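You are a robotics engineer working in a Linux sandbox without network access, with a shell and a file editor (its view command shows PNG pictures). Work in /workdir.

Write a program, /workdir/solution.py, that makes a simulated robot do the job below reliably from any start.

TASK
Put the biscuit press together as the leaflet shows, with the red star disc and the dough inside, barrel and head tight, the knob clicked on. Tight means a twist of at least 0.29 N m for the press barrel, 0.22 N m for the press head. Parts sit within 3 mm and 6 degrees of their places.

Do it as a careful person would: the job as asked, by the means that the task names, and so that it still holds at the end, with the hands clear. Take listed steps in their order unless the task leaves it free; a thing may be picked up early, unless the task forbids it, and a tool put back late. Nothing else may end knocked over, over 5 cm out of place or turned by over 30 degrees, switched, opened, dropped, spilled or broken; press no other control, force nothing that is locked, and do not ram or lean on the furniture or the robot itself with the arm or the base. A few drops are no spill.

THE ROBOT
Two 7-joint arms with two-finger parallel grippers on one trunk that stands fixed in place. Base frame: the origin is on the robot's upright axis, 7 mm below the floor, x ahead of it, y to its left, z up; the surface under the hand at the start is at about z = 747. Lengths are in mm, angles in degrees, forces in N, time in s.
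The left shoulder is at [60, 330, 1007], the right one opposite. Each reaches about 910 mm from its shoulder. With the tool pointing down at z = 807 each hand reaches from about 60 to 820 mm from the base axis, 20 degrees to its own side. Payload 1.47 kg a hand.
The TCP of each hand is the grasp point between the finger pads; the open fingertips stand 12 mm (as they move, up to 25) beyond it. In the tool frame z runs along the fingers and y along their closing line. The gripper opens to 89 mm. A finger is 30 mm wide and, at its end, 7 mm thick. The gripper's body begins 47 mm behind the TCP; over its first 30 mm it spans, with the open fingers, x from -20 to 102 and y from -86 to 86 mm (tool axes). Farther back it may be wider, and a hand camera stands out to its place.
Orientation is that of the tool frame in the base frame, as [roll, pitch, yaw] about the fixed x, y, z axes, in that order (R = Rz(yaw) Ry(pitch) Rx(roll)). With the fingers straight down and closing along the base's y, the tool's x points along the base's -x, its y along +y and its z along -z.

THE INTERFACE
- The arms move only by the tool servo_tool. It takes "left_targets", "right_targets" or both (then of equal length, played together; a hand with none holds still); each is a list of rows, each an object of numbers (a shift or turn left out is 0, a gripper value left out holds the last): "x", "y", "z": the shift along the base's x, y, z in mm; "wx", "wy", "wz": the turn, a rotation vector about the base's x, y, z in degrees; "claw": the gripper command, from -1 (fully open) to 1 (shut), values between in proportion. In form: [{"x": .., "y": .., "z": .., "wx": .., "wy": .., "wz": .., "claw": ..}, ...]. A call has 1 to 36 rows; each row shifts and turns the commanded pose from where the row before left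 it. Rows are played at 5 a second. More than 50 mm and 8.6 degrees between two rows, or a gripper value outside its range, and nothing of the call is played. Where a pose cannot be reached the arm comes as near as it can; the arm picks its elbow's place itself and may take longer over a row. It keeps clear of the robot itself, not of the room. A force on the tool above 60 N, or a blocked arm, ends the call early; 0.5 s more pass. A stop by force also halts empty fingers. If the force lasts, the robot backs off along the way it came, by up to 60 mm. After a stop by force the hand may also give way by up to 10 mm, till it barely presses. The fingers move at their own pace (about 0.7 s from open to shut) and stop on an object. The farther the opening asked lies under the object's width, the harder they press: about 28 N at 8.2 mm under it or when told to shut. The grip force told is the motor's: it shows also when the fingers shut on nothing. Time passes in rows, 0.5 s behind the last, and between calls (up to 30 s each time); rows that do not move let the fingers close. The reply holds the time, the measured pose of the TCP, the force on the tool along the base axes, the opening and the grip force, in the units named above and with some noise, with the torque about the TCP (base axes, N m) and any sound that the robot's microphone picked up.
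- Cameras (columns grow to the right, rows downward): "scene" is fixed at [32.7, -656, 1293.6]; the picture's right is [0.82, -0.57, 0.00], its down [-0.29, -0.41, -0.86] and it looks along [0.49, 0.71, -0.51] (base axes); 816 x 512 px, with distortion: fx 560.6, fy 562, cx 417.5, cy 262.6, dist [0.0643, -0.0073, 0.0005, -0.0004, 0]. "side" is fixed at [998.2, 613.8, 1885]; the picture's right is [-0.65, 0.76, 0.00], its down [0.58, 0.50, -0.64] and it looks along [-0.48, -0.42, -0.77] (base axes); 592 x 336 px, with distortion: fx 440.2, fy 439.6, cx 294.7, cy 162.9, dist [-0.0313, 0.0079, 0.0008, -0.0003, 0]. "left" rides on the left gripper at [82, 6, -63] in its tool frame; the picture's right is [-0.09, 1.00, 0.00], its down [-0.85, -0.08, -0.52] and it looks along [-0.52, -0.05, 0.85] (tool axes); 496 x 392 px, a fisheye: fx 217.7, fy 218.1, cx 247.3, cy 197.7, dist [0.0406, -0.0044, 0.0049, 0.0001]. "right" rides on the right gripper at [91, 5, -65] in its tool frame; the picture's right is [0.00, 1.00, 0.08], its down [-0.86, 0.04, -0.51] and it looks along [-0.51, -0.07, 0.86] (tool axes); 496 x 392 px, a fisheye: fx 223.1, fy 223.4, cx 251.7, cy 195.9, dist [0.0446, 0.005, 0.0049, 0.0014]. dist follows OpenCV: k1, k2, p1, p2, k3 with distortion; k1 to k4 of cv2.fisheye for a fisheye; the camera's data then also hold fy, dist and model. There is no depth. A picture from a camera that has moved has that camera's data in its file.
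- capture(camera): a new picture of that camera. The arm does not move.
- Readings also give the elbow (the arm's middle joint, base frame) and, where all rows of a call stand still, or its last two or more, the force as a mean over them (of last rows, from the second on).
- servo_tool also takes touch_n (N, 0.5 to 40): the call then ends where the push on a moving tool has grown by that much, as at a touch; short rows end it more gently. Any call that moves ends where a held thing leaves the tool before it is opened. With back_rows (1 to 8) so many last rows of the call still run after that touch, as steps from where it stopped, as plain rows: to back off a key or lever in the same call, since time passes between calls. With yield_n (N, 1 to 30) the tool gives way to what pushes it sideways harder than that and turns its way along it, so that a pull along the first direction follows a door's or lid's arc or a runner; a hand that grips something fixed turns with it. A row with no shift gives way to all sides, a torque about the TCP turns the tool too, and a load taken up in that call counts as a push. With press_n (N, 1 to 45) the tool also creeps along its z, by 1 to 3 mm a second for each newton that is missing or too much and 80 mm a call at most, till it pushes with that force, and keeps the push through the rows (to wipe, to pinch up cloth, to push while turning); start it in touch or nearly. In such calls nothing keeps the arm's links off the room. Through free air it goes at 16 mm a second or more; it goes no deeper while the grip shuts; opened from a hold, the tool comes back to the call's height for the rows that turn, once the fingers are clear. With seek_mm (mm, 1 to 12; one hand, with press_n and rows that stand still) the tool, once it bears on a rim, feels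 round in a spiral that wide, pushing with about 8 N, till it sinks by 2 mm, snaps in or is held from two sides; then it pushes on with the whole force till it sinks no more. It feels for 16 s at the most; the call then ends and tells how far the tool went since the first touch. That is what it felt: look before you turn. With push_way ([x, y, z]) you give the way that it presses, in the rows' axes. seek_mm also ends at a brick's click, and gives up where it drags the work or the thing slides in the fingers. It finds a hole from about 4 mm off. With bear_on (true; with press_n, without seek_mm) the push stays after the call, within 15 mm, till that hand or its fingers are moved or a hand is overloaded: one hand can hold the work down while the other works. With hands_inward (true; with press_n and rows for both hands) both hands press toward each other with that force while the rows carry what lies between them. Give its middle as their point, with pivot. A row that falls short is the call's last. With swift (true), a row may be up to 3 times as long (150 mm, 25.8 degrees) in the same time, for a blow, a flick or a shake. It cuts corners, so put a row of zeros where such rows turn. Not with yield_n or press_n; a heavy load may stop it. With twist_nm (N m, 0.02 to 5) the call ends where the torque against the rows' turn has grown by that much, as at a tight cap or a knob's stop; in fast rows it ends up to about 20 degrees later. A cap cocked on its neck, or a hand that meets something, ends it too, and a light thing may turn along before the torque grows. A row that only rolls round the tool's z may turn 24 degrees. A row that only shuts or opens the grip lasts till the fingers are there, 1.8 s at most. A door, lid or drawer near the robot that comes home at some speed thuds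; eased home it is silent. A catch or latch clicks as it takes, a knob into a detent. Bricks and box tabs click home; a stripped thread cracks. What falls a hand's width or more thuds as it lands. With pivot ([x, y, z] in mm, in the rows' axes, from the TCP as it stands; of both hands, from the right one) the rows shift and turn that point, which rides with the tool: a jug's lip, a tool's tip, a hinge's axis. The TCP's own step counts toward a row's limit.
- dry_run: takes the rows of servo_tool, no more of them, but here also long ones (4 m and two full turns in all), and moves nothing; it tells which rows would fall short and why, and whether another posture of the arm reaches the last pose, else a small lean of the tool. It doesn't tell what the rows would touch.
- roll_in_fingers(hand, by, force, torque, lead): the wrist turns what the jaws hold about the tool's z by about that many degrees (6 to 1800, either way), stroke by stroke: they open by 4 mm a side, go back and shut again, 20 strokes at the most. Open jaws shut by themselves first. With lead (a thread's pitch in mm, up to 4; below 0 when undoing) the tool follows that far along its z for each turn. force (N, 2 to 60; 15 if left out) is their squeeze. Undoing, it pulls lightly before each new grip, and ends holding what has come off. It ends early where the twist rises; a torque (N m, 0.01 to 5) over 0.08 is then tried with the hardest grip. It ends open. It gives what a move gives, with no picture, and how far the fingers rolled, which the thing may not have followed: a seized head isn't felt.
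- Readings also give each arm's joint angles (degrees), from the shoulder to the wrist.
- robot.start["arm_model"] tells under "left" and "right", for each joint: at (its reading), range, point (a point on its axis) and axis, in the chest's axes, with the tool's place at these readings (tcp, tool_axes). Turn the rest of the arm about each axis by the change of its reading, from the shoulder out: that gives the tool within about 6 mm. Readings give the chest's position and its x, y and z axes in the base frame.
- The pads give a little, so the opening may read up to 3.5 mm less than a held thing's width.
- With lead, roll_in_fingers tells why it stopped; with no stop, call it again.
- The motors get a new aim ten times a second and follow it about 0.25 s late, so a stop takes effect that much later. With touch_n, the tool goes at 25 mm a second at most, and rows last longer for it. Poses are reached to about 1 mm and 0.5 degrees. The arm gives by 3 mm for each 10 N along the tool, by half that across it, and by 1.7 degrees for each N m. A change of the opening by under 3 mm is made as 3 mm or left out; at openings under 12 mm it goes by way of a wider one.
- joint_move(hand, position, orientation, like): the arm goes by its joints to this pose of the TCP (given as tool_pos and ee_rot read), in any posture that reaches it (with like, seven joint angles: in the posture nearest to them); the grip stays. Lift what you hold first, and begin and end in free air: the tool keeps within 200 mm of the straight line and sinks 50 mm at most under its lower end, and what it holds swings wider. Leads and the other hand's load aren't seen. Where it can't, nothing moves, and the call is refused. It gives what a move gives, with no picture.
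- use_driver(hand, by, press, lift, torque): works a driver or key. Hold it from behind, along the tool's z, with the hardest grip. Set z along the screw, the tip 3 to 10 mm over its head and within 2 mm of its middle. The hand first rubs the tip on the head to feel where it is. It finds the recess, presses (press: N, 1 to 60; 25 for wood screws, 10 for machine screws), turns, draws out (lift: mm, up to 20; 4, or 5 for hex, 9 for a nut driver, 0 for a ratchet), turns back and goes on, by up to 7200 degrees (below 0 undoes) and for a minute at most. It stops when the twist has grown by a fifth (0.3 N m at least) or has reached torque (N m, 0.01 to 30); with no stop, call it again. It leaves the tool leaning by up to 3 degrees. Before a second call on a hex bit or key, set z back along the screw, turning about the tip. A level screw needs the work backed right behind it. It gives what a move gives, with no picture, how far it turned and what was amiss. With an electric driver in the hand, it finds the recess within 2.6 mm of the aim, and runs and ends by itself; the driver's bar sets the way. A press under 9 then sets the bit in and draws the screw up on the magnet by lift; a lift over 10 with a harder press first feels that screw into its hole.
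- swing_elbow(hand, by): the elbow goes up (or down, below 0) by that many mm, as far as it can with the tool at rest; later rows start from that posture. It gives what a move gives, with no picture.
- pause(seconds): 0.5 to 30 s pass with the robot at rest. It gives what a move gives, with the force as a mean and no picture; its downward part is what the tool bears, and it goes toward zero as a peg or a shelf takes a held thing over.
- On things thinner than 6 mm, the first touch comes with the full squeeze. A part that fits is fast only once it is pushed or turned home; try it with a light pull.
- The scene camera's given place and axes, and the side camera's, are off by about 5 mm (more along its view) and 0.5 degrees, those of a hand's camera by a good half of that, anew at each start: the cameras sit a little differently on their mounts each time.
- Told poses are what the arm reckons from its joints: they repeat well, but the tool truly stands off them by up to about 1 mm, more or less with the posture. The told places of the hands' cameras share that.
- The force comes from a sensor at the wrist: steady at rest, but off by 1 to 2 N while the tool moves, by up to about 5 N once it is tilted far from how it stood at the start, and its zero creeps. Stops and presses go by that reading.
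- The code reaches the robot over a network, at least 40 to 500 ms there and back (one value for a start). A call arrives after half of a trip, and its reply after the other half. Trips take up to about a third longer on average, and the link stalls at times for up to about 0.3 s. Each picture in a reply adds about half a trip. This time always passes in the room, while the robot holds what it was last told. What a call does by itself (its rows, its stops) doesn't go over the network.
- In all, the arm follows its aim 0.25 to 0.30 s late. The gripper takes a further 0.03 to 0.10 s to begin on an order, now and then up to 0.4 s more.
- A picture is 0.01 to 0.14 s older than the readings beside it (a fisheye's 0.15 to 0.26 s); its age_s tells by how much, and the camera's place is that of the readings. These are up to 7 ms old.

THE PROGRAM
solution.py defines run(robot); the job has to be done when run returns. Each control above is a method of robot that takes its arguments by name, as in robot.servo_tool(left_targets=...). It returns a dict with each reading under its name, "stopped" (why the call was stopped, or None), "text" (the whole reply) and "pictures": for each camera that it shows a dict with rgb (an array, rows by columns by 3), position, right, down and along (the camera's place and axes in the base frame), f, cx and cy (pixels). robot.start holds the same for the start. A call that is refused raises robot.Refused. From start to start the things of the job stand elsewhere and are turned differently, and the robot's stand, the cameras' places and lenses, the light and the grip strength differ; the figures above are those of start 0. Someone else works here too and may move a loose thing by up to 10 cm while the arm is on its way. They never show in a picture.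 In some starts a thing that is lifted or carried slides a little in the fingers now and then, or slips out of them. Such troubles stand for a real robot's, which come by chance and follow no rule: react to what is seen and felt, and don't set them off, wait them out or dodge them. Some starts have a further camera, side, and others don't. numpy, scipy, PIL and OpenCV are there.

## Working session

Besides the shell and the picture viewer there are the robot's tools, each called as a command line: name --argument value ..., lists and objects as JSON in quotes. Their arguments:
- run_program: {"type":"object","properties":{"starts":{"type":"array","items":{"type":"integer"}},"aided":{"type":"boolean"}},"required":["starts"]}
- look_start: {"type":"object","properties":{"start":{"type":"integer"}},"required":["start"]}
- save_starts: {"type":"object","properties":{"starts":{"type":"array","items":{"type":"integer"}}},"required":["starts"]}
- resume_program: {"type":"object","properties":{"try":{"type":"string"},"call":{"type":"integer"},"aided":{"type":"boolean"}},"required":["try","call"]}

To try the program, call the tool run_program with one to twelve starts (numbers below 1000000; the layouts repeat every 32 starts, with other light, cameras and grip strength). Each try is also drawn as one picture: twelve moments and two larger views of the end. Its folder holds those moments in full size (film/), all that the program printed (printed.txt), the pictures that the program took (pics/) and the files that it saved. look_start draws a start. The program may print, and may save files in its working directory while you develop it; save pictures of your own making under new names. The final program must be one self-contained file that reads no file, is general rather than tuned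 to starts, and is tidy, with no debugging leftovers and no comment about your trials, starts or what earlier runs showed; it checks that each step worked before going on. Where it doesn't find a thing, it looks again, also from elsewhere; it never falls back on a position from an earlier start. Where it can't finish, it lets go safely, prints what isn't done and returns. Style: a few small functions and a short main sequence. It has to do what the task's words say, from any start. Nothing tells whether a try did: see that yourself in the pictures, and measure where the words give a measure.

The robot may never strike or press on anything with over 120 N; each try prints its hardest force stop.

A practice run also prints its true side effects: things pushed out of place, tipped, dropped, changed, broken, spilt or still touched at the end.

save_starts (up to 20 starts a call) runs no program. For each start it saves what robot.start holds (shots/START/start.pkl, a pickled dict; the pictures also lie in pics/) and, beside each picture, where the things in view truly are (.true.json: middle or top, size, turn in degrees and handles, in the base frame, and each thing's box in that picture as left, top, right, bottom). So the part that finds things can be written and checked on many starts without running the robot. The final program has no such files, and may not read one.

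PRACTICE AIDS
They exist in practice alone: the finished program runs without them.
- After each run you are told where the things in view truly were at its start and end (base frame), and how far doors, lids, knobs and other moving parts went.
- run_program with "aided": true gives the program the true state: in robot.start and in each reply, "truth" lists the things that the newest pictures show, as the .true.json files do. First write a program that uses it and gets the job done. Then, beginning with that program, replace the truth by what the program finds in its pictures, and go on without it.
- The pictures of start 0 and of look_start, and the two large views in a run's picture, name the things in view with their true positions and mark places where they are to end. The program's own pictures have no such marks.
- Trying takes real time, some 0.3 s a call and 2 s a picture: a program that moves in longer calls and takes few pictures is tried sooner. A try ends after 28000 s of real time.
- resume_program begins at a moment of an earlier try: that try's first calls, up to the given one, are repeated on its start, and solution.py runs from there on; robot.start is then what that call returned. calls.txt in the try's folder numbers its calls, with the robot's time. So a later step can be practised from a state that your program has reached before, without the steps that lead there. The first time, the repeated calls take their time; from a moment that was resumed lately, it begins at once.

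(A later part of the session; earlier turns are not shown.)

View /workdir/v/s.png

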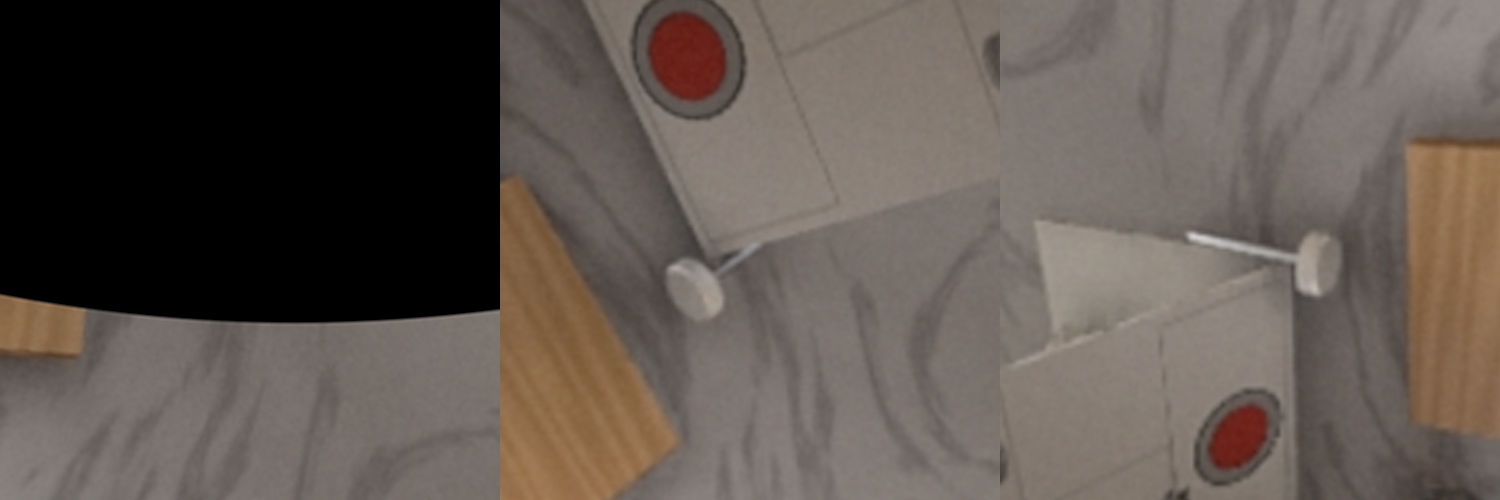

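run_program --starts '[12,32,48,36]' --aided true

```text
start 12: the program ran to its end; ended at 1066 s after 629 calls; force stops 0; side effects: none; picture: runs/031_start12/film.png
truly, at the start (base frame, mm): press foot ring middle [507.0, -23.0, 750.0], turned 30.0 degrees; star disc middle [381.0, 294.0, 767.0], turned -107.0 degrees; sealing ring middle [472.0, 253.0, 765.0], turned 129.0 degrees; dough log middle [584.0, 435.0, 763.0], turned 63.0 degrees; plunger middle [395.0, -222.0, 802.0], turned 28.0 degrees; stop collar middle [334.0, -210.0, 759.0], turned 89.0 degrees; press barrel middle [592.0, 322.0, 774.0], turned -97.0 degrees; press head middle [468.0, -416.0, 745.0], turned 63.0 degrees; plunger knob middle [345.0, -410.0, 750.0], turned -37.0 degrees; diamond disc middle [390.0, 237.0, 767.0], turned -83.0 degrees; disc stand middle [471.0, 307.0, 751.0], turned -83.0 degrees; flower disc middle [375.0, 355.0, 767.0], turned -83.0 degrees; plunger stand middle [432.0, -288.0, 749.0], turned -91.0 degrees; biscuit press leaflet middle [765.0, -132.0, 869.0], turned -82.0 degrees
truly, at the end (base frame, mm): press foot ring middle [614.0, -4.0, 750.0], turned 24.0 degrees; star disc middle [613.0, -4.0, 749.0], turned -132.0 degrees; sealing ring middle [614.0, -5.0, 753.0], turned 101.0 degrees; dough log middle [613.0, -5.0, 777.0], turned 58.0 degrees; plunger middle [614.0, -4.0, 853.0], turned 14.0 degrees; stop collar middle [334.0, -210.0, 759.0], turned 89.0 degrees; press barrel middle [614.0, -4.0, 804.0], turned -95.0 degrees; press head middle [468.0, -416.0, 745.0], turned 63.0 degrees; plunger knob middle [345.0, -410.0, 750.0], turned -37.0 degrees; flower disc middle [375.0, 355.0, 767.0], turned -83.0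 degrees; diamond disc middle [390.0, 237.0, 767.0], turned -83.0 degrees; plunger stand middle [432.0, -288.0, 749.0], turned -91.0 degrees; disc stand middle [471.0, 307.0, 751.0], turned -83.0 degrees
set the barrel on: it did not go in
The barrel took a twist of 0.47 N m.
put the plunger in: it was not in its place
put the plunger in: there was no room to take it
put the plunger in: there was no room to take it
put the plunger in: there was no room to take it
put the plunger in: there was no room to take it
put the plunger in: there was no room to take it
Stopped, as 6 attempts failed. Not done: put the plunger in, set the head on, screw the head tight, put the collar on, hold the rod, set the knob on, click the knob on, check the press.

start 32: the program ran to its end; ended at 1160 s after 766 calls; force stops 0; side effects: none; picture: runs/031_start32/film.png
truly, at the start (base frame, mm): press foot ring middle [552.0, 162.0, 760.0], turned 147.0 degrees; star disc middle [404.0, 450.0, 777.0], turned 91.0 degrees; sealing ring middle [473.0, 385.0, 776.0], turned 90.0 degrees; dough log middle [297.0, 336.0, 764.0], turned 128.0 degrees; plunger middle [422.0, -217.0, 813.0], turned 36.0 degrees; stop collar middle [537.0, -320.0, 770.0], turned -61.0 degrees; press barrel middle [585.0, 225.0, 769.0], turned -77.0 degrees; press head middle [454.0, -103.0, 755.0], turned -13.0 degrees; plunger knob middle [362.0, -323.0, 761.0], turned 165.0 degrees; diamond disc middle [391.0, 392.0, 777.0], turned -105.0 degrees; disc stand middle [492.0, 427.0, 761.0], turned -105.0 degrees; flower disc middle [423.0, 508.0, 777.0], turned -105.0 degrees; plunger stand middle [436.0, -228.0, 759.0], turned -106.0 degrees; biscuit press leaflet middle [753.0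, -5.0, 879.0], turned -91.0 degrees
truly, at the end (base frame, mm): press foot ring middle [420.0, 0.0, 760.0], turned 120.0 degrees; star disc middle [419.0, 1.0, 760.0], turned 74.0 degrees; sealing ring middle [419.0, 1.0, 763.0], turned 73.0 degrees; dough log middle [555.0, 4.0, 763.0], turned -38.0 degrees; plunger middle [421.0, 6.0, 814.0], turned 33.0 degrees; stop collar middle [537.0, -320.0, 770.0], turned -61.0 degrees; press barrel middle [420.0, 0.0, 816.0], turned -134.0 degrees; press head middle [454.0, -103.0, 755.0], turned -13.0 degrees; plunger knob middle [362.0, -323.0, 761.0], turned 165.0 degrees; diamond disc middle [391.0, 392.0, 777.0], turned -105.0 degrees; flower disc middle [423.0, 508.0, 777.0], turned -105.0 degrees; disc stand middle [492.0, 427.0, 761.0], turned -105.0 degrees; plunger stand middle [436.0, -228.0, 759.0], turned -106.0 degrees
The barrel took a twist of 0.46 N m.
the dough: it slipped from the fingers
put the dough in: it was not in its place
put the plunger in: it was not in its place
put the plunger in: there was no room to take it
put the plunger in: there was no room to take it
put the plunger in: the fingers did not get round it
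put the plunger in: there was no room to take it
put the plunger in: there was no room to take it
Stopped, as 6 attempts failed. Not done: put the plunger in, set the head on, screw the head tight, put the collar on, hold the rod, set the knob on, click the knob on, check the press.

start 48: the program ran to its end; ended at 1268 s after 747 calls; force stops 0; side effects: none; picture: runs/031_start48/film.png
truly, at the start (base frame, mm): press foot ring middle [661.0, -105.0, 760.0], turned 41.0 degrees; star disc middle [511.0, 109.0, 778.0], turned -70.0 degrees; sealing ring middle [606.0, 98.0, 776.0], turned 116.0 degrees; dough log middle [676.0, 322.0, 773.0], turned -48.0 degrees; plunger middle [414.0, -403.0, 814.0], turned 84.0 degrees; stop collar middle [522.0, -302.0, 755.0], turned 90.0 degrees; press barrel middle [734.0, 221.0, 779.0], turned 68.0 degrees; press head middle [679.0, -357.0, 766.0], turned -165.0 degrees; plunger knob middle [523.0, -416.0, 776.0], turned 4.0 degrees; plunger stand middle [542.0, -424.0, 759.0], turned -102.0 degrees; diamond disc middle [535.0, 58.0, 778.0], turned -67.0 degrees; flower disc middle [492.0, 161.0, 778.0], turned -67.0 degrees; disc stand middle [592.0, 142.0, 762.0], turned -67.0 degrees
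truly, at the end (base frame, mm): press foot ring middle [505.0, -60.0, 760.0], turned 41.0 degrees; star disc middle [505.0, -59.0, 760.0], turned -82.0 degrees; sealing ring middle [505.0, -59.0, 763.0], turned 98.0 degrees; dough log middle [505.0, -60.0, 788.0], turned -47.0 degrees; plunger middle [505.0, -60.0, 866.0], turned 84.0 degrees; stop collar middle [505.0, -60.0, 881.0], turned 105.0 degrees; press barrel middle [505.0, -60.0, 816.0], turned 140.0 degrees; press head middle [505.0, -60.0, 864.0], turned -81.0 degrees; plunger knob middle [505.0, -60.0, 921.0], turned 36.0 degrees; plunger stand middle [542.0, -424.0, 759.0], turned -102.0 degrees; flower disc middle [492.0, 161.0, 778.0], turned -67.0 degrees
The barrel took a twist of 0.48 N m.
put the dough in: it was not where it had been
the head: it slipped from the fingers
set the head on: it was not in its place
The head took a twist of 0.38 N m.
The press is put together.

start 36: the program ran to its end; ended at 279 s after 181 calls; force stops 0; side effects: none; picture: runs/031_start36/film.png
truly, at the start (base frame, mm): press foot ring middle [463.0, 168.0, 759.0], turned -94.0 degrees; star disc middle [318.0, 374.0, 776.0], turned 64.0 degrees; sealing ring middle [406.0, 326.0, 774.0], turned -100.0 degrees; dough log middle [572.0, 278.0, 773.0], turned -72.0 degrees; plunger middle [545.0, -179.0, 813.0], turned -115.0 degrees; stop collar middle [547.0, -67.0, 754.0], turned 37.0 degrees; press barrel middle [361.0, 510.0, 776.0], turned 145.0 degrees; press head middle [322.0, -276.0, 764.0], turned 24.0 degrees; plunger knob middle [482.0, -161.0, 776.0], turned -92.0 degrees; diamond disc middle [323.0, 316.0, 776.0], turned -88.0 degrees; biscuit press leaflet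 middle [747.0, 47.0, 879.0], turned -92.0 degrees; disc stand middle [405.0, 377.0, 760.0], turned -88.0 degrees; flower disc middle [318.0, 430.0, 776.0], turned -88.0 degrees; plunger stand middle [469.0, -217.0, 759.0], turned -89.0 degrees
truly, at the end (base frame, mm): press foot ring middle [438.0, -1.0, 759.0], turned -94.0 degrees; star disc middle [318.0, 374.0, 776.0], turned 64.0 degrees; sealing ring middle [406.0, 326.0, 774.0], turned -100.0 degrees; dough log middle [572.0, 278.0, 773.0], turned -72.0 degrees; plunger middle [545.0, -179.0, 813.0], turned -115.0 degrees; stop collar middle [547.0, -67.0, 754.0], turned 37.0 degrees; press barrel middle [361.0, 510.0, 776.0], turned 145.0 degrees; press head middle [322.0, -276.0, 764.0], turned 24.0 degrees; plunger knob middle [482.0, -161.0, 776.0], turned -92.0 degrees; flower disc middle [318.0, 430.0, 776.0], turned -88.0 degrees; diamond disc middle [323.0, 316.0, 776.0], turned -88.0 degrees; disc stand middle [405.0, 377.0, 760.0], turned -88.0 degrees; plunger stand middle [469.0, -217.0, 759.0], turned -89.0 degrees
put the star disc in: there was no room to take it
put the star disc in: there was no room to take it
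put the star disc in: there was no room to take it
put the star disc in: there was no room to take it
put the star disc in: there was no room to take it
put the star disc in: there was no room to take it
Stopped, as 6 attempts failed. Not done: put the star disc in, put the sealing ring in, set the barrel on, screw the barrel tight, put the dough in, put the plunger in, set the head on, screw the head tight, put the collar on, hold the rod, set the knob on, click the knob on, check the press.
```

```bash
cd /workdir; sed -n '11,$p' runs/031_start48/log.txt | grep -v "choose plan_grasp\|feel False\|see pick" | cut -c1-175
```

```text
  54  86   choose is_workable cost 2.2 [498.6 -49.3 782.3] x [-0.4  0.6 -0.7] z [ 0.4 -0.6 -0.7] [72] gaps [ 9.7 15.2 23.8]
  71 146   grip True 55.0 55.9 28.0
  74 154   feel True  short [0.4 0.7 9.4] held err [-0.3 -0.1 -0.4] 0
  83 165   see stand_foot foot ring s 0.93 oc 0.00 d [-0.4  0.1  0.9] err [-1.1 -0.8  0.1] tilt 0/0
 101 198   grip True 45.0 44.7 27.7
 102 200   choose hover cost 0.0 [504.2 -60.7 794. ] x [0.3 1.  0. ] z [ 0.  0. -1.] [57.7] gaps [26.8 30.  30. ]
 109 210   press hover 2 0.53 d [ 1.3 -0.2] err [ 0.2 -0.9]
 113 215   see check_hold star disc s 0.99 oc 0.00 d [-0.5 -1.3 -1.1] err [ 0.2 -1.2 -0.8] tilt 0/0
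 113 215   press hover 1 0.30 d [-0.7 -0.8] err [-0.5 -1.8]
 115 219   feel True  short [ 0.4 -0.2 24.5] held err [ 0.5 -0.2 -0.3] 0
 124 230   press is_seated 2 0.55 d [-0.   0.6] err [ 1.1 -0.4]
 124 230   colour star disc oc 0.00 [ 139.   -3. -162.] err [ 1.1 -0.4 -1.8] 0
 127 239   feel True  short [ 0.4 -0.8  5.9]
 146 270   grip True 45.0 44.7 18.6
 147 272   choose hover cost 0.0 [506.5 -60.3 794.3] x [0.3 1.  0. ] z [ 0.  0. -1.] [57.7] gaps [27.1 30.  30. ]
 153 280   press hover 2 0.54 d [-0.3  0. ] err [ 0.9 -0.3]
 156 284   see check_hold sealing ring s 0.95 oc 0.00 d [ 0.1 -2.  -2.6] err [-0.1 -0.9 -2.2] tilt 0/0
 156 284   press hover 1 0.36 d [0.4 0.3] err [ 1.3 -0.1]
 158 288   feel True  short [ 0.6 -0.7 21.2] held err [0.4 0.9 0.9] 0
 168 301   press is_seated 2 0.53 d [-0.   0.4] err [0.8 0. ]
 168 301   colour sealing ring oc 0.00 [-50. -41. -12.] err [ 0.8  0.  -1.3] 0
 171 309   feel True  short [ 0.2 -0.5  5.6]
 189 338   grip True 45.0 44.5 28.0
 190 340   choose hover cost 0.0 [509.8 -48.9 855.1] x [ 0.2  0.6 -0.8] z [-0.2 -0.7 -0.6] [57.5] gaps [27.6 30.  30. ]
 196 349   press hover 2 0.45 d [-0.5 -0.5] err [ 0.3 -0.5]
 200 354   see check_hold barrel s 1.02 oc 0.00 d [1.4 0.3 0.3] err [ 0.8 -0.4  0.7] tilt 0/0
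 200 354   press hover 1 0.37 d [ 0.  -0.4] err [ 0.3 -0.9]
 202 358   feel True  short [-0.4 -0.6  9.3] held err [ 0.2 -0.7 -0.1] 0
 204 362   feel True  short [-0.4 -0.   5.9] held err [-0.  -0.7  0.5] 0
 215 378   press is_seated 2 0.57 d [0.1 0.8] err [0.4 0.3]
 215 378   see is_seated barrel s 0.89 oc 0.07 d [0.1 0.1 0.1] err [ 0.5  0.4 -0.4] tilt 0/0
 215 378   choose steady cost 0.7 [498.7 -48.1 782.3] x [-0.4  0.6 -0.7] z [ 0.4 -0.6 -0.7] [72] gaps [ 9.7 14.5 23.2]
 224 391   press steady 2 0.44 d [ 0.5 -0.8] err [ 1.  -0.5]
 227 395   press steady 1 0.34 d [ 1.1 -1.9] err [ 2.1 -2.4]
 229 401   grip True 55.0 54.9 27.7
 237 413   press take_top 2 0.42 d [-1.  -0.2] err [-0.1 -0.7]
 240 417   press take_top 1 0.40 d [ 0.2 -0.1] err [ 0.1 -0.8]
 243 424   grip True 45.0 44.7 28.1
 280 494      servo right [504.5, -60.7, 876.2] F [0.8, 1.5, -0.1] row 3 (right hand): the torque grew by the amount asked 
 280 494   turn run_down M [ 12.  -6. -46.] F [ 0.8  1.5 -0.1] z 876.2 yaws 42.0 102.0 51.0
 283 498   turn tighten M [-1. -3. -1.] F [-0.3  0.1 -0.1] z 876.3 yaws 41.0 103.0 51.0
 284 500   grip True 45.0 45.2 28.4
 285 501   turn tighten M [ -3. -10.  47.] F [-0.8 -0.4 -0.2] z 876.4 yaws 41.0 102.0 52.0
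 303 531   press is_seated 2 0.54 d [-0.8  0.5] err [ 0.1 -0.2]
 303 531   see is_seated barrel s 0.67 oc 0.54 d [ 0.1 -0.1 -0.6] err [ 0.2 -0.3 -2.2] tilt 0/0
 303 531 PRINT The barrel took a twist of 0.48 N m.
 319 557   UNSEEN pick dough s -0.05 oc 0.20 d [0. 0. 0.] err [53.5 33.4 -0.6] tilt 0/0
 339 588   SEARCH dough 4 0.88 [622.5 288.1 772.5] [ 0.5 -0.9 -0.5] tilt 0/0
 339 588 PRINT put the dough in: it was not where it had been
 355 616   grip True 35.0 32.0 2.0
 356 618   choose hover cost 0.0 [503.4 -60.4 924.3] x [0.3 1.  0. ] z [ 0.  0. -1.] [45.] gaps [30. 30. 30.]
 363 630   press hover 2 0.52 d [1. 0.] err [ 1.1 -0.2]
 366 634   see check_hold dough s 0.88 oc 0.00 d [-0.1 -0.5 -0.8] err [ 0.5 -0.8 -0.8] tilt 0/0
 366 634   press hover 1 0.39 d [0.1 0.7] err [1.1 0.6]
 368 640   feel True  short [ 0.6 -0.3 77.8] held err [ 0.6 -0.6 59.1] 3
 377 652   press is_seated 2 0.44 d [-0.7 -0.9] err [ 0.3 -1. ]
 377 652   colour dough oc 0.00 [ 14.  35. -59.] err [ 0.3 -1.  -1.8] 0
 395 684   grip True 8.6 8.8 27.6
 396 686   choose hover cost 0.0 [504.3 -60.9 972.7] x [ 0.3 -1.   0. ] z [ 0. -0. -1.] [21.8] gaps [30. 30. 30.]
 402 695   press hover 2 0.34 d [-0.   0.4] err [ 0.3 -0.6]
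 406 700   see check_hold plunger s 0.95 oc 0.00 d [-0.2 -0.5  0.9] err [-0.7 -0.7  0.7] tilt 0/0
 406 700   press hover 1 0.18 d [-1.4  2. ] err [-1.1  1.4]
 408 708   feel True  short [0.4 0.6 6.7] held err [-0.2 -0.1 -0.3] 0
 417 720   press is_seated 2 0.38 d [-0.1  0.4] err [ 0.3 -0.3] rod [1. 0.] 0
 417 720   see is_seated rod s 0.36 oc 0.19 d [-0.2  0.8  0.6] err [-1.   0.5 -1.4] tilt 0/0
 420 725      servo right [657.9, -266.4, 974.3] F [-0.3, 0.1, 0.4]  {'right hand out of reach, approached as far as the arm can': 'row 3 (row 3: the arm is stretched; short b
 425 732      servo right [662.3, -342.3, 996.3] F [-1.0, 0.3, 0.2]  {'right hand out of reach, approached as far as the arm can': 'row 3 (row 3: the arm is stretched; short b
 429 736      servo right [662.2, -341.1, 993.8] F [-0.4, 0.3, 0.5]  {'right hand out of reach, approached as far as the arm can': 'row 1 (row 1: the arm is stretched; short b
 435 747   grip True 55.0 54.9 27.7
 436 749   choose hover cost 0.0 [504.8 -59.6 941.7] x [ 0.3 -1.  -0. ] z [-0.  0. -1.] [67.9] gaps [30. 30. 30.]
 437 751      servo right [651.5, -266.8, 865.7] F [-0.6, 0.2, 0.0] row 5 (right hand): the held thing left the tool 
 437 751 PRINT the head: it slipped from the fingers
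 446 763   press is_seated 2 0.31 d [ 0.1 -0.5] err [ 0.3 -0.8] rod [1. 0.] 0
 446 763   UNSEEN is_seated head s 0.05 oc 0.00 d [0. 0. 0.] err [-163.7  256.2  112.9] tilt 0/0
 462 787   SEARCH head 4 0.95 [ 667.  -317.1  753.5] [-1.  -0.1 -2.5] tilt 7/0
 462 787 PRINT set the head on: it was not in its place
 478 817   grip True 55.0 55.1 27.7
 479 819   choose hover cost 0.0 [504.2 -60.7 941.2] x [ 0.3 -1.   0. ] z [ 0.  0. -1.] [68.1] gaps [30. 30. 30.]
 486 830   press hover 2 0.40 d [-0.   0.5] err [ 0.3 -0.3] rod [1. 0.] 0
 489 834   see check_hold head s 0.91 oc 0.00 d [-1.1  0.5 -1. ] err [-0.9 -0.  -0.4] tilt 0/0
 489 834   press hover 1 0.27 d [-0.1 -0.5] err [ 0.2 -0.8] rod [1. 0.] 0
 491 842   feel True  short [-0.1 -0.3  5.9] held err [ 0.3 -0.6  0.8] 0
 500 853   press is_seated 2 0.42 d [-0.5 -0.2] err [-0.1 -0.5] rod [1. 0.] 0
 500 853   see is_seated head s 0.81 oc 0.00 d [-0.3  0.2 -0.7] err [-0.5 -0.3 -0.8] tilt 0/0
 502 858   choose steady cost 0.7 [497.1 -48.9 782.3] x [-0.4  0.6 -0.7] z [ 0.4 -0.6 -0.7] [72] gaps [ 9.7 14.8 24. ]
 511 871   press steady 2 0.28 d [ 1.4 -0.3] err [ 1.3 -0.8] rod [1. 0.] 0
 514 875   press steady 1 0.23 d [ 1.3 -2.2] err [ 2.6 -2.9] rod [1. 0.] 0
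 516 882   grip True 55.0 54.9 28.0
 524 894   press take_top 2 0.37 d [-0.4  0.7] err [-0.1 -1.1] rod [0. 0.] 0
 527 898   press take_top 1 0.34 d [ 0.  -0.2] err [-0.1 -1.3] rod [0. 0.] 0
 530 905   grip True 55.0 54.3 27.6
 564 970      servo right [505.1, -59.7, 881.0] F [-0.2, 0.3, 0.1] row 6 (right hand): the torque grew by the amount asked 
 564 970   turn run_down M [ -4.  -1. -16.] F [-0.2  0.3  0.1] z 881.0 yaws 42.0 102.0 150.0
 567 975   turn tighten M [-1. -3. -1.] F [-0.3  0.   0.2] z 881.2 yaws 41.0 103.0 150.0
 568 977   grip True 55.0 54.1 27.7
 569 979   turn tighten M [-4. -6. 13.] F [-0.3  0.2  0.2] z 881.3 yaws 41.0 102.0 149.0
 570 980   turn tighten M [-1. -4. 15.] F [-0.3  0.1 -0.1] z 881.2 yaws 41.0 102.0 147.0
 571 981   turn tighten M [-6. -5. 15.] F [-0.7  0.   0.2] z 881.2 yaws 41.0 102.0 145.0
 572 983   turn tighten M [-5. -8. 14.] F [-0.4  0.3 -0.1] z 881.2 yaws 41.0 102.0 143.0
 573 984   turn tighten M [-9. -3. 14.] F [-0.2  0.6  0.1] z 881.2 yaws 41.0 102.0 141.0
 574 986   turn tighten M [-6. -3. 15.] F [0.  0.6 0. ] z 881.2 yaws 41.0 101.0 140.0
 575 987   turn tighten M [-5. -1. 30.] F [-0.2  0.   0.2] z 881.2 yaws 41.0 100.0 139.0
 576 988   turn tighten M [-5.  0. 37.] F [-0.2  0.   0. ] z 881.2 yaws 41.0 98.0 139.0
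 593 1018   press is_seated 2 0.41 d [-0.7  0.9] err [-0.8  0.8] rod [0. 1.] 0
 593 1018   see is_seated head s 0.83 oc 0.00 d [ 0.  -0.5  1. ] err [-0.8  0.3 -1.1] tilt 0/0
 593 1018 PRINT The head took a twist of 0.38 N m.
 609 1044   grip True 21.0 20.3 27.9
 610 1045   choose hover cost 0.0 [504.6 -58.9 945.2] x [ 0.3 -1.  -0. ] z [-0.  0. -1.] [33.3] gaps [30. 30. 30.]
 616 1054   press hover 2 0.41 d [ 0.4 -0.3] err [-0.5  0.5] rod [0. 1.] 0
 619 1058   see check_hold collar s 1.02 oc 0.00 d [-0.7  0.8 -0.6] err [-1.3 -0.3 -1. ] tilt 0/0
 619 1058   press hover 1 0.39 d [-0.   0.1] err [-0.5  0.6] rod [0. 1.] 0
 621 1065   feel True  short [0.4 0.1 7.1] held err [ 0.  -0.4 -0.5] 0
 630 1076   press is_seated 2 0.38 d [-0.4  0.4] err [-0.9  0.9] rod [0. 1.] 0
 630 1076   see is_seated collar s 0.65 oc 0.00 d [ 0.  -0.4  1.7] err [-0.8 -0.5 -0.9] tilt 0/0
 638 1088   press take_top 2 0.39 d [ 0.1 -1. ] err [-0.7 -0.2] rod [0. 1.] 0
 641 1092   press take_top 1 0.32 d [-0.5  0.1] err [-1.2 -0.1] rod [0. 1.] 0
 644 1098   grip True 8.6 8.8 28.1
 644 1098   choose hold_rod cost 0.0 [502.5 -50.3 907.2] x [-0.   0.2 -1. ] z [ 0.2 -1.  -0.2] [30] gaps [27.6 30.  30. ]
 652 1114   grip True 8.6 8.3 27.9
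 671 1145   grip True 38.0 38.5 27.9
 672 1147   choose hover cost 0.0 [504.  -59.8 990.4] x [ 0.3 -1.  -0. ] z [-0.  0. -1.] [51.5] gaps [30. 30. 30.]
 678 1156   press hover 2 0.23 d [ 0.3 -0.3] err [-0.4 -0.4] rod [0. 0.] 0
 681 1160   see check_hold knob s 0.61 oc 0.00 d [-0.3 -1.3  1.8] err [-0.8 -1.4 -0.5] tilt 6/8
 681 1160   press hover 1 0.19 d [0.6 0.5] err [0.2 0.1] rod [0. 0.] 0
 684 1166   feel True  short [ 0.5  0.8 16.9] held err [-0.1 -2.2  0.2] 2
 687 1170   feel True  short [-0.5  0.  17.1] held err [-0.  -2.3  0.4] 2
 689 1174   feel True  short [ 1.   0.  17.1] held err [ 1.  -2.3  0.4] 2
 691 1177   feel True  short [ 0.2 -0.2 16.9] held err [ 0.4 -2.2  0.2] 2
 693 1180   feel True  short [-0.2  0.3 16.9] held err [ 0.5 -1.7  0.2] 2
 695 1183   feel True  short [-0.4  0.2 16.8] held err [ 0.6 -1.1  0.1] 2
 697 1187   feel True  short [ 0.6 -0.6  9.2] held err [ 0.3 -2.2 -0.5] 2
 708 1201   press is_seated 2 0.25 d [-0.9  0.4] err [-1.3 -0.1] rod [-1.  0.] 0
 708 1201   see is_seated knob s 0.84 oc 0.00 d [-0.2 -1.3  1.3] err [-0.5 -1.4 -1.4] tilt 5/0
 711 1207   feel True  short [ 0.2 -0.1 32.3]
 712 1210      servo right [504.3, -58.9, 996.6] F [-3.2, -0.8, 17.7]  {'heard': 'snap'}
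 712 1210   tap {'z': 9.5} {'z': -50} [ 0.   0.  15.8] (array([505. , -60. , 942.2]), 0) [502.8, -50.6, 906.6] [-3.2 -0.8 17.7]
 722 1223   press take_top 2 0.33 d [ 0.8 -0.3] err [-0.5 -0.4] rod [-1.  0.] 0
 725 1227   press take_top 1 0.30 d [-0.1  0.1] err [-0.6 -0.3] rod [-1.  0.] 0
 728 1234   grip True 38.0 38.0 27.5
 729 1236   feel True  short [ 0.  -0.1 -7.3]
 732 1243   feel True  short [ 0.6 -0.2 10.3]
 745 1262   press is_seated 2 0.34 d [-0.1 -0. ] err [-0.6 -0.4] rod [0. 0.] 0
 745 1262   see is_seated knob s 0.87 oc 0.00 d [-0.3 -0.4  0.2] err [-0.9 -0.9 -1.6] tilt 4/0
 745 1262 PRINT The press is put together.
 747 1268 END real 1600
```

View /workdir/runs/031_start48/film.png

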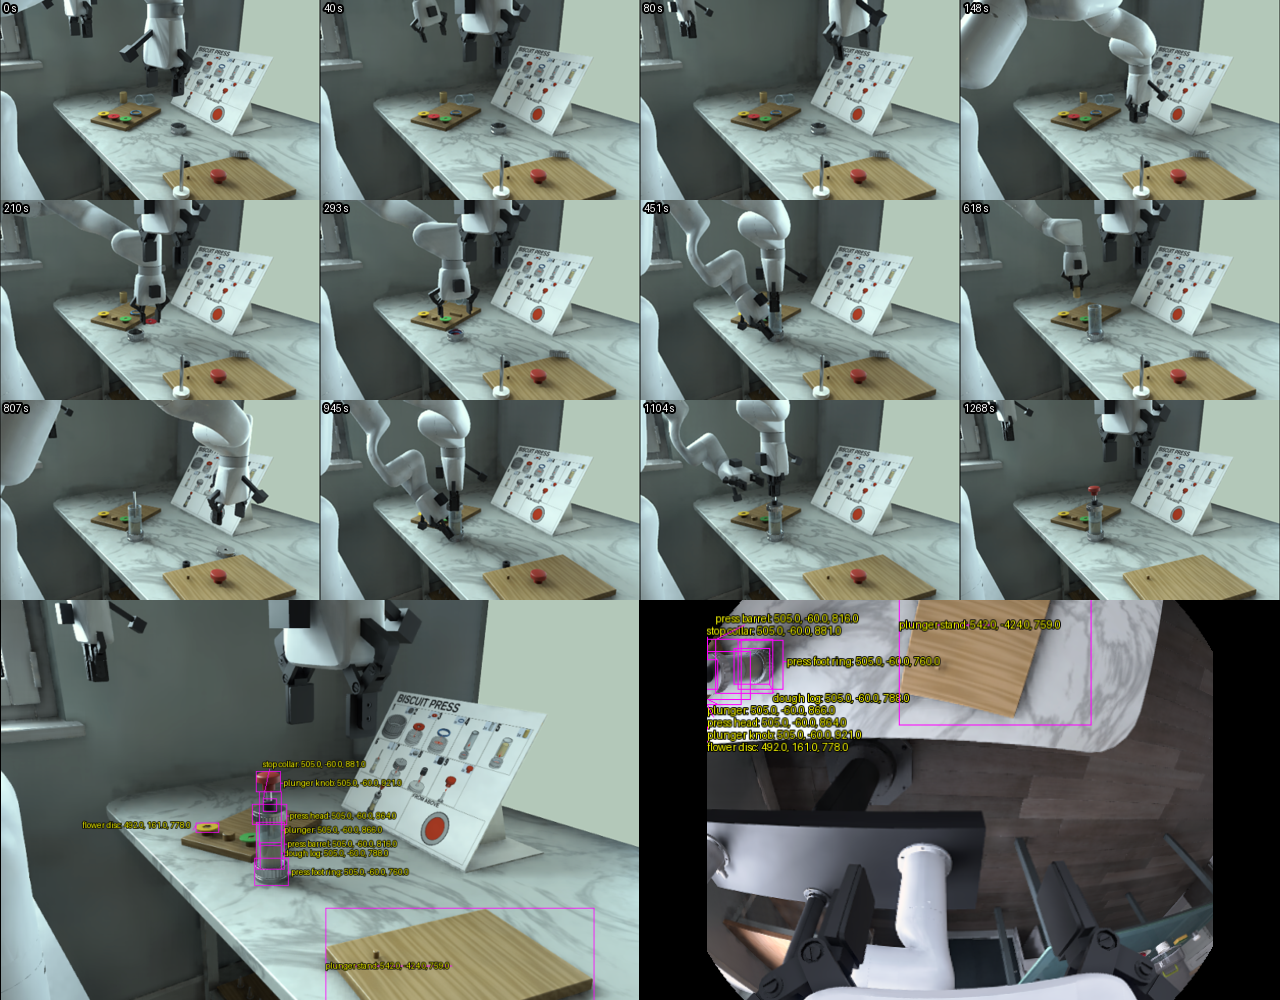

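```bash
cd /workdir; for s in 12 32; do echo == $s; sed -n '11,$p' runs/031_start$s/log.txt | grep -v "choose \|feel False\|see pick\|grip True\|turn \|out of reach" | cut -c1-150 | awk '/plunger in: there/{n++} n<1'; done
```

```text
== 12
  62 127   see stand_foot foot ring s 0.70 oc 0.00 d [-0.7  0.4 -0.6] err [-0.4  0.2 -0.3] tilt 0/0
  89 172   press hover 2 0.65 d [0.9 0.2] err [0.5 0.4]
  92 176   see check_hold star disc s 0.75 oc 0.00 d [ 1.8 -0.3  0. ] err [ 0.7 -1.7 -0.6] tilt 0/0
  92 176   press hover 1 0.40 d [0.3 0.4] err [0.8 0.8]
  94 180   feel True  short [ 0.4  0.1 21.6] held err [-0.1 -1.5 -0.9] 0
 103 191   press is_seated 2 0.51 d [-0.4 -0.9] err [ 0.2 -0.5]
 103 191   colour star disc oc 0.00 [  90.    4. -135.] err [ 1.2 -0.5  0.5] 0
 106 200   feel True  short [ 0.3 -0.8  4.1]
 133 243   press hover 2 0.59 d [ 1.4 -0.1] err [0.6 0.4]
 136 247   see check_hold sealing ring s 0.82 oc 0.00 d [ 0.2 -0.9 -1.8] err [ 0.6 -2.5 -1.6] tilt 0/0
 136 247   press hover 1 0.39 d [0.1 0.2] err [0.7 0.6]
 138 250   feel True  short [-0.3 -0.3 19.6] held err [ 0.2 -0.9  0.6] 0
 148 263   press is_seated 2 0.51 d [-0.6 -0.8] err [-0.  -1.4]
 148 263   colour sealing ring oc 0.00 [-36. -32. -29.] err [-1.  -0.4 -0.1] 0
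 151 271   feel True  short [ 0.3 -1.   4.2]
 177 316   press hover 2 0.56 d [0.8 0.6] err [0.7 0.2]
 180 320   see check_hold barrel s 0.50 oc 0.21 d [ 1.2 -0.4  0.5] err [ 0.8 -1.4 -0.2] tilt 0/1
 180 320   press hover 1 0.51 d [0.6 0. ] err [1.4 0.2]
 182 324   feel True  short [ 0.8 -0.5  6.6] held err [-0.2 -0.8 -0.7] 1
 184 327   feel True  short [-0.7  0.4  6.7] held err [ 0.1 -0.5 -0.6] 1
 186 330   feel True  short [0.2 0.4 6.4] held err [-0.5 -0.5 -0.9] 1
 188 333   feel True  short [ 0.1 -0.3  6.5] held err [-0.4  0.1 -0.8] 1
 190 337   feel True  short [-0.4 -0.1  6.7] held err [-0.4 -0.7 -0.6] 1
 192 340   feel True  short [ 0.7 -0.3  6.7] held err [-0.  -0.2 -0.6] 1
 194 343   feel True  short [-0.1 -0.1  6.8] held err [-0.1 -0.3 -0.5] 1
 196 346   feel True  short [-0.  -0.2  6.4] held err [-0.5 -0.4 -0.9] 1
 198 350   feel True  short [ 0.4 -0.4  6.6] held err [-0.2 -0.8 -0.7] 1
 200 353   feel True  short [0.4 0.2 6.8] held err [-0.   0.2 -0.5] 1
 202 356   feel True  short [ 0.2 -0.1  6.7] held err [-0.5 -0.4 -0.6] 1
 204 360   feel True  short [ 0.1 -0.3  6.8] held err [-0.  -0.4 -0.5] 1
 206 363   feel True  short [ 0.1 -0.3  7. ] held err [ 0.3 -0.7 -0.3] 1
 208 366   feel True  short [0.2 0.2 6.7] held err [ 0.2 -0.6 -0.6] 1
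 210 370   feel True  short [0.1 0.1 6.6] held err [ 0.4 -0.4 -0.7] 1
 212 373   feel True  short [0.  0.7 6.7] held err [-0.3  0.  -0.6] 1
 213 374 PRINT set the barrel on: it did not go in
 219 381   press hover 2 0.53 d [ 3.1 -9. ] err [0.8 0.2]
 222 384   see check_hold barrel s 0.50 oc 0.26 d [0.6 0.2 0.4] err [ 0.9  0.2 -0.5] tilt 0/1
 222 384   press hover 1 0.51 d [0.5 0.2] err [1.4 0.4]
 224 388   feel True  short [-0.2 -0.   6.9] held err [-0.2 -0.3 -0.4] 1
 226 392   feel True  short [-0.4 -0.1  6.3] held err [ 0.4  0.1 -1. ] 1
 228 395   feel True  short [ 0.3 -0.2  5.4] held err [-0.4 -0.  -0.9] 1
 239 410   press is_seated 2 0.50 d [ 2.4 -0.7] err [ 0.2 -0.5]
 239 410   see is_seated barrel s 0.82 oc 0.02 d [0.5 0.6 2.2] err [0.7 0.1 1.8] tilt 0/0
 248 423   press steady 2 0.41 d [ 0.3 -0.3] err [ 0.5 -0.7]
 251 427   press steady 1 0.46 d [0.4 0.6] err [ 0.8 -0.2]
 261 444   press take_top 2 0.41 d [0.6 1.4] err [0.  0.7]
 264 448   press take_top 1 0.37 d [-0.2 -0.1] err [-0.2  0.5]
 316 541      servo right [515.0, -32.6, 862.6] F [-0.1, 0.2, -0.1] row 2 (right hand): the torque grew by the amount asked 
 342 582   press is_seated 2 0.29 d [-0.3  0.2] err [0.8 0.8]
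 342 582   see is_seated barrel s 0.46 oc 0.12 d [-0.1  0.2 -0.3] err [0.7 1.  0.4] tilt 0/0
 342 582 PRINT The barrel took a twist of 0.47 N m.
 369 627   press hover 2 0.48 d [ 0.9 -1.2] err [ 1.6 -0.4]
 372 630   see check_hold dough s 0.74 oc 0.00 d [ 0.5 -1.8 -2.8] err [-0.4 -2.  -0.6] tilt 0/0
 372 630   press hover 1 0.35 d [-0.2  0.9] err [1.4 0.5]
 374 636   feel True  short [ 0.4 -0.  74.5] held err [ 0.1 -0.4  2.4] 0
 383 648   press is_seated 2 0.44 d [-0.1 -0.7] err [ 1.5 -1.1]
 383 648   colour dough oc 0.00 [ 9. 20.  2.] err [ 2.5 -0.1 -0.1] 0
 409 689   press hover 2 0.19 d [ 0.1 -0.2] err [ 1.7 -1.3]
 412 693   see check_hold plunger s 0.84 oc 0.00 d [-0.  -0.1  1. ] err [0.  0.1 1.6] tilt 0/0
 412 693   press hover 1 0.13 d [-0.2 -0.1] err [ 1.5 -1.4]
 414 700   feel True  short [ 0.5 -0.2  5.8] held err [ 0.  -0.4  0.9] 0
 423 712   press is_seated 2 0.20 d [ 0.2 -0.5] err [-0.1 -0.8] rod [0. 0.] 0
 423 712   UNSEEN is_seated rod s 0.20 oc 0.02 d [0. 0. 0.] err [-0.1 -0.8  0.2] tilt 0/0
 437 731   SEARCH plunger 4 0.51 [ 522.3 -194.6  751.5] [   6.3 -160.6 -101.5] tilt 92/0
 491 813   SEARCH plunger 20 0.56 [649.4  12.7 747.4] [ 133.4   46.7 -105.6] tilt 94/0
 491 813 PRINT put the plunger in: it was not in its place
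 507 852   SEARCH plunger 4 0.51 [650.5  13.1 744.5] [ 134.5   47.1 -108.5] tilt 94/0
== 32
  73 135   feel True  short [-0.8  0.2  8. ] held err [ 0.5 -0.2  0.8] 0
  82 145   see stand_foot foot ring s 0.67 oc 0.00 d [-0.  -0.7 -1. ] err [ 0.3 -1.2 -0.2] tilt 0/0
 107 182   press hover 2 0.49 d [0.3 1. ] err [ 0.6 -0.2]
 110 185   see check_hold star disc s 0.89 oc 0.00 d [ 0.5 -1.9 -1.3] err [ 1.  -2.1 -0.8] tilt 0/0
 110 185   press hover 1 0.32 d [-0.2 -0.3] err [ 0.4 -0.5]
 112 188   feel True  short [-0.  -0.7 22. ] held err [-0.4  0.1 -0.1] 0
 121 198   press is_seated 2 0.54 d [-0.5 -1.1] err [ 0.  -1.3]
 121 198   colour star disc oc 0.00 [  90.   34. -172.] err [ 1.  -1.3 -0.1] 0
 124 206   feel True  short [-0.  -0.4  3.6]
 150 244   press hover 2 0.48 d [0.3 1.2] err [ 0.3 -0.1]
 154 248   see check_hold sealing ring s 0.92 oc 0.00 d [ 0.8 -1.4 -1.8] err [ 0.9 -1.7 -1.5] tilt 0/1
 154 248   press hover 1 0.32 d [0.2 0.1] err [0.5 0. ]
 157 252   feel True  short [-0.  -0.5 20.4] held err [-0.7 -0.7  0.7] 1
 166 262   press is_seated 2 0.50 d [-0.4 -1. ] err [-0.1 -1.1]
 166 262   colour sealing ring oc 0.00 [-39. -24. -32.] err [-0.1 -1.1  0.4] 0
 169 270   feel True  short [ 1.3 -1.1  3.5]
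 196 308   press hover 2 0.48 d [1.1 1.6] err [1.  0.6]
 200 312   see check_hold barrel s 0.93 oc 0.00 d [ 0.8 -0.5  0.2] err [ 0.8 -1.1  0.2] tilt 0/0
 200 312   press hover 1 0.47 d [ 0.1 -0.1] err [1.1 0.5]
 202 316   feel True  short [0.4 0.2 7.7] held err [ 0.4 -0.5  0.3] 0
 204 319   feel True  short [0.2 0.1 7.8] held err [ 0.  -0.2  0.4] 0
 207 323   feel True  short [-0.  -0.2  7.7] held err [0.4 0.2 0.4] 0
 210 326   feel True  short [0.3 0.8 7.7] held err [ 0.1 -0.2  0.2] 0
 212 330   feel True  short [ 0.6 -0.3  7.5] held err [-0.2 -0.3  0. ] 0
 214 332   feel True  short [0.1 0.1 7.6] held err [ 0.5 -0.3  0.2] 0
 216 336   feel True  short [-0.7 -0.4  5.4] held err [-0.5 -0.1 -0. ] 0
 227 349   press is_seated 2 0.55 d [-0.6 -1.9] err [ 0.4 -0.4]
 227 349   see is_seated barrel s 0.93 oc 0.00 d [0.  0.2 0.6] err [ 0.4 -0.2  0.2] tilt 0/0
 236 360   press steady 2 0.47 d [0.1 1.4] err [0.4 1. ]
 239 363   press steady 1 0.44 d [-1.   2.5] err [-0.5  3.5]
 249 378   press take_top 2 0.48 d [0.8 0.1] err [0.3 0.1]
 252 381   press take_top 1 0.39 d [0.  0.3] err [0.3 0.4]
 298 460      servo right [424.7, 0.9, 875.4] F [-0.5, -0.4, 0.1] row 6 (right hand): the torque grew by the amount asked 
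 337 516   press is_seated 2 0.46 d [-0.2  0.3] err [0.  1.4]
 337 516   see is_seated barrel s 0.71 oc 0.51 d [-0.3  1.2 -0. ] err [-0.3  2.6 -0.4] tilt 2/0
 337 516 PRINT The barrel took a twist of 0.46 N m.
 357 547      servo left [319.1, 345.7, 796.8] F [0.2, -0.1, 0.4] row 2 (left hand): the held thing left the tool 
 357 547 PRINT the dough: it slipped from the fingers
 366 562   press is_seated 2 0.43 d [-0.  -2.7] err [ 0.  -1.3]
 366 562   colour dough oc 0.41 [  62.   16. -151.] err [ 129.  -337.3   23.6] 90
 382 581   SEARCH dough 4 0.86 [297.4 336.4 764.3] [1.4 0.4 0.3] tilt 90/90
 382 581 PRINT put the dough in: it was not in its place
 408 623   press hover 2 0.70 d [1.4 1.5] err [1.4 0.2]
 412 627   see check_hold dough s 0.74 oc 0.00 d [ 6.2  3.7 -0.9] err [ 6.5  5.9 -0.6] tilt 10/168
 412 627   press hover 1 0.52 d [ 0.2 -1.1] err [ 1.6 -0.9]
 415 632   feel True  short [ -0.3   0.1 110. ] held err [2.1 8.2 0.6] 167
 418 636   feel True  short [  0.6   0.2 109.6] held err [2.4 8.5 0.1] 167
 421 640   feel True  short [ -0.1  -0.3 108.5] held err [2.2 8.1 0.1] 166
 424 644   feel True  short [  0.2  -0.1 108.1] held err [ 2.9  8.3 -0.3] 164
 426 647   feel True  short [ -0.4   0.2 108.1] held err [ 2.5  8.3 -1.3] 160
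 428 650   feel True  short [  0.4   0.2 107.8] held err [ 3.1  9.  -2.6] 150
 430 653   feel True  short [ -0.4   0.1 107.7] held err [ 2.8  9.9 -3.7] 145
 432 656   feel True  short [ -0.2  -0.3 106.4] held err [ 2.8  9.3 -4. ] 143
 434 659   feel True  short [  0.8   0.3 104.8] held err [ 3.  10.3 -4.6] 140
 436 662   feel True  short [  0.8  -0.  104.9] held err [ 2.7  9.7 -5.5] 126
 438 666   feel True  short [ -0.9   0.3 104.8] held err [ 2.6 10.2 -6.6] 112
 440 670   feel True  short [-0.5  0.1 92. ] held err [ 3.3 10.7 -9.4] 83
 451 683   press is_seated 2 0.34 d [-2.5 -1.1] err [-1.1 -0.9]
 451 683   colour dough oc 0.00 [ 16.  28. -20.] err [  1.9   7.1 -91.4] 59
 476 720      servo right [477.0, 13.4, 1003.5] F [-0.8, -0.2, -1.6]  {'heard': 'thud'}
 478 721   press hover 2 0.27 d [-3.8  2. ] err [0.2 1. ]
 481 724   see check_hold plunger s 0.73 oc 0.04 d [-0.3 -0.2 -0. ] err [-0.4  0.9  2.2] tilt 0/0
 481 724   press hover 1 0.20 d [-1.5  1.2] err [-1.3  2.2]
 492 741   press is_seated 2 0.31 d [-0.2  0.2] err [-0.   1.2] rod [1. 6.] 9
 492 741   UNSEEN is_seated rod s -0.08 oc 0.20 d [0. 0. 0.] err [-1.  -4.8 50.6] tilt 0/9
 506 757   SEARCH plunger 4 0.43 [384.1 348.  768. ] [-36.9 342.  -46. ] tilt 107/9
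 560 833   SEARCH plunger 20 0.49 [ 438.7 -280.8  762.7] [  17.7 -286.8  -51.3] tilt 93/9
 560 833 PRINT put the plunger in: it was not in its place
 576 867   SEARCH plunger 4 0.54 [ 229.1 -396.5  751.6] [-191.9 -402.5  -62.4] tilt 101/9
```

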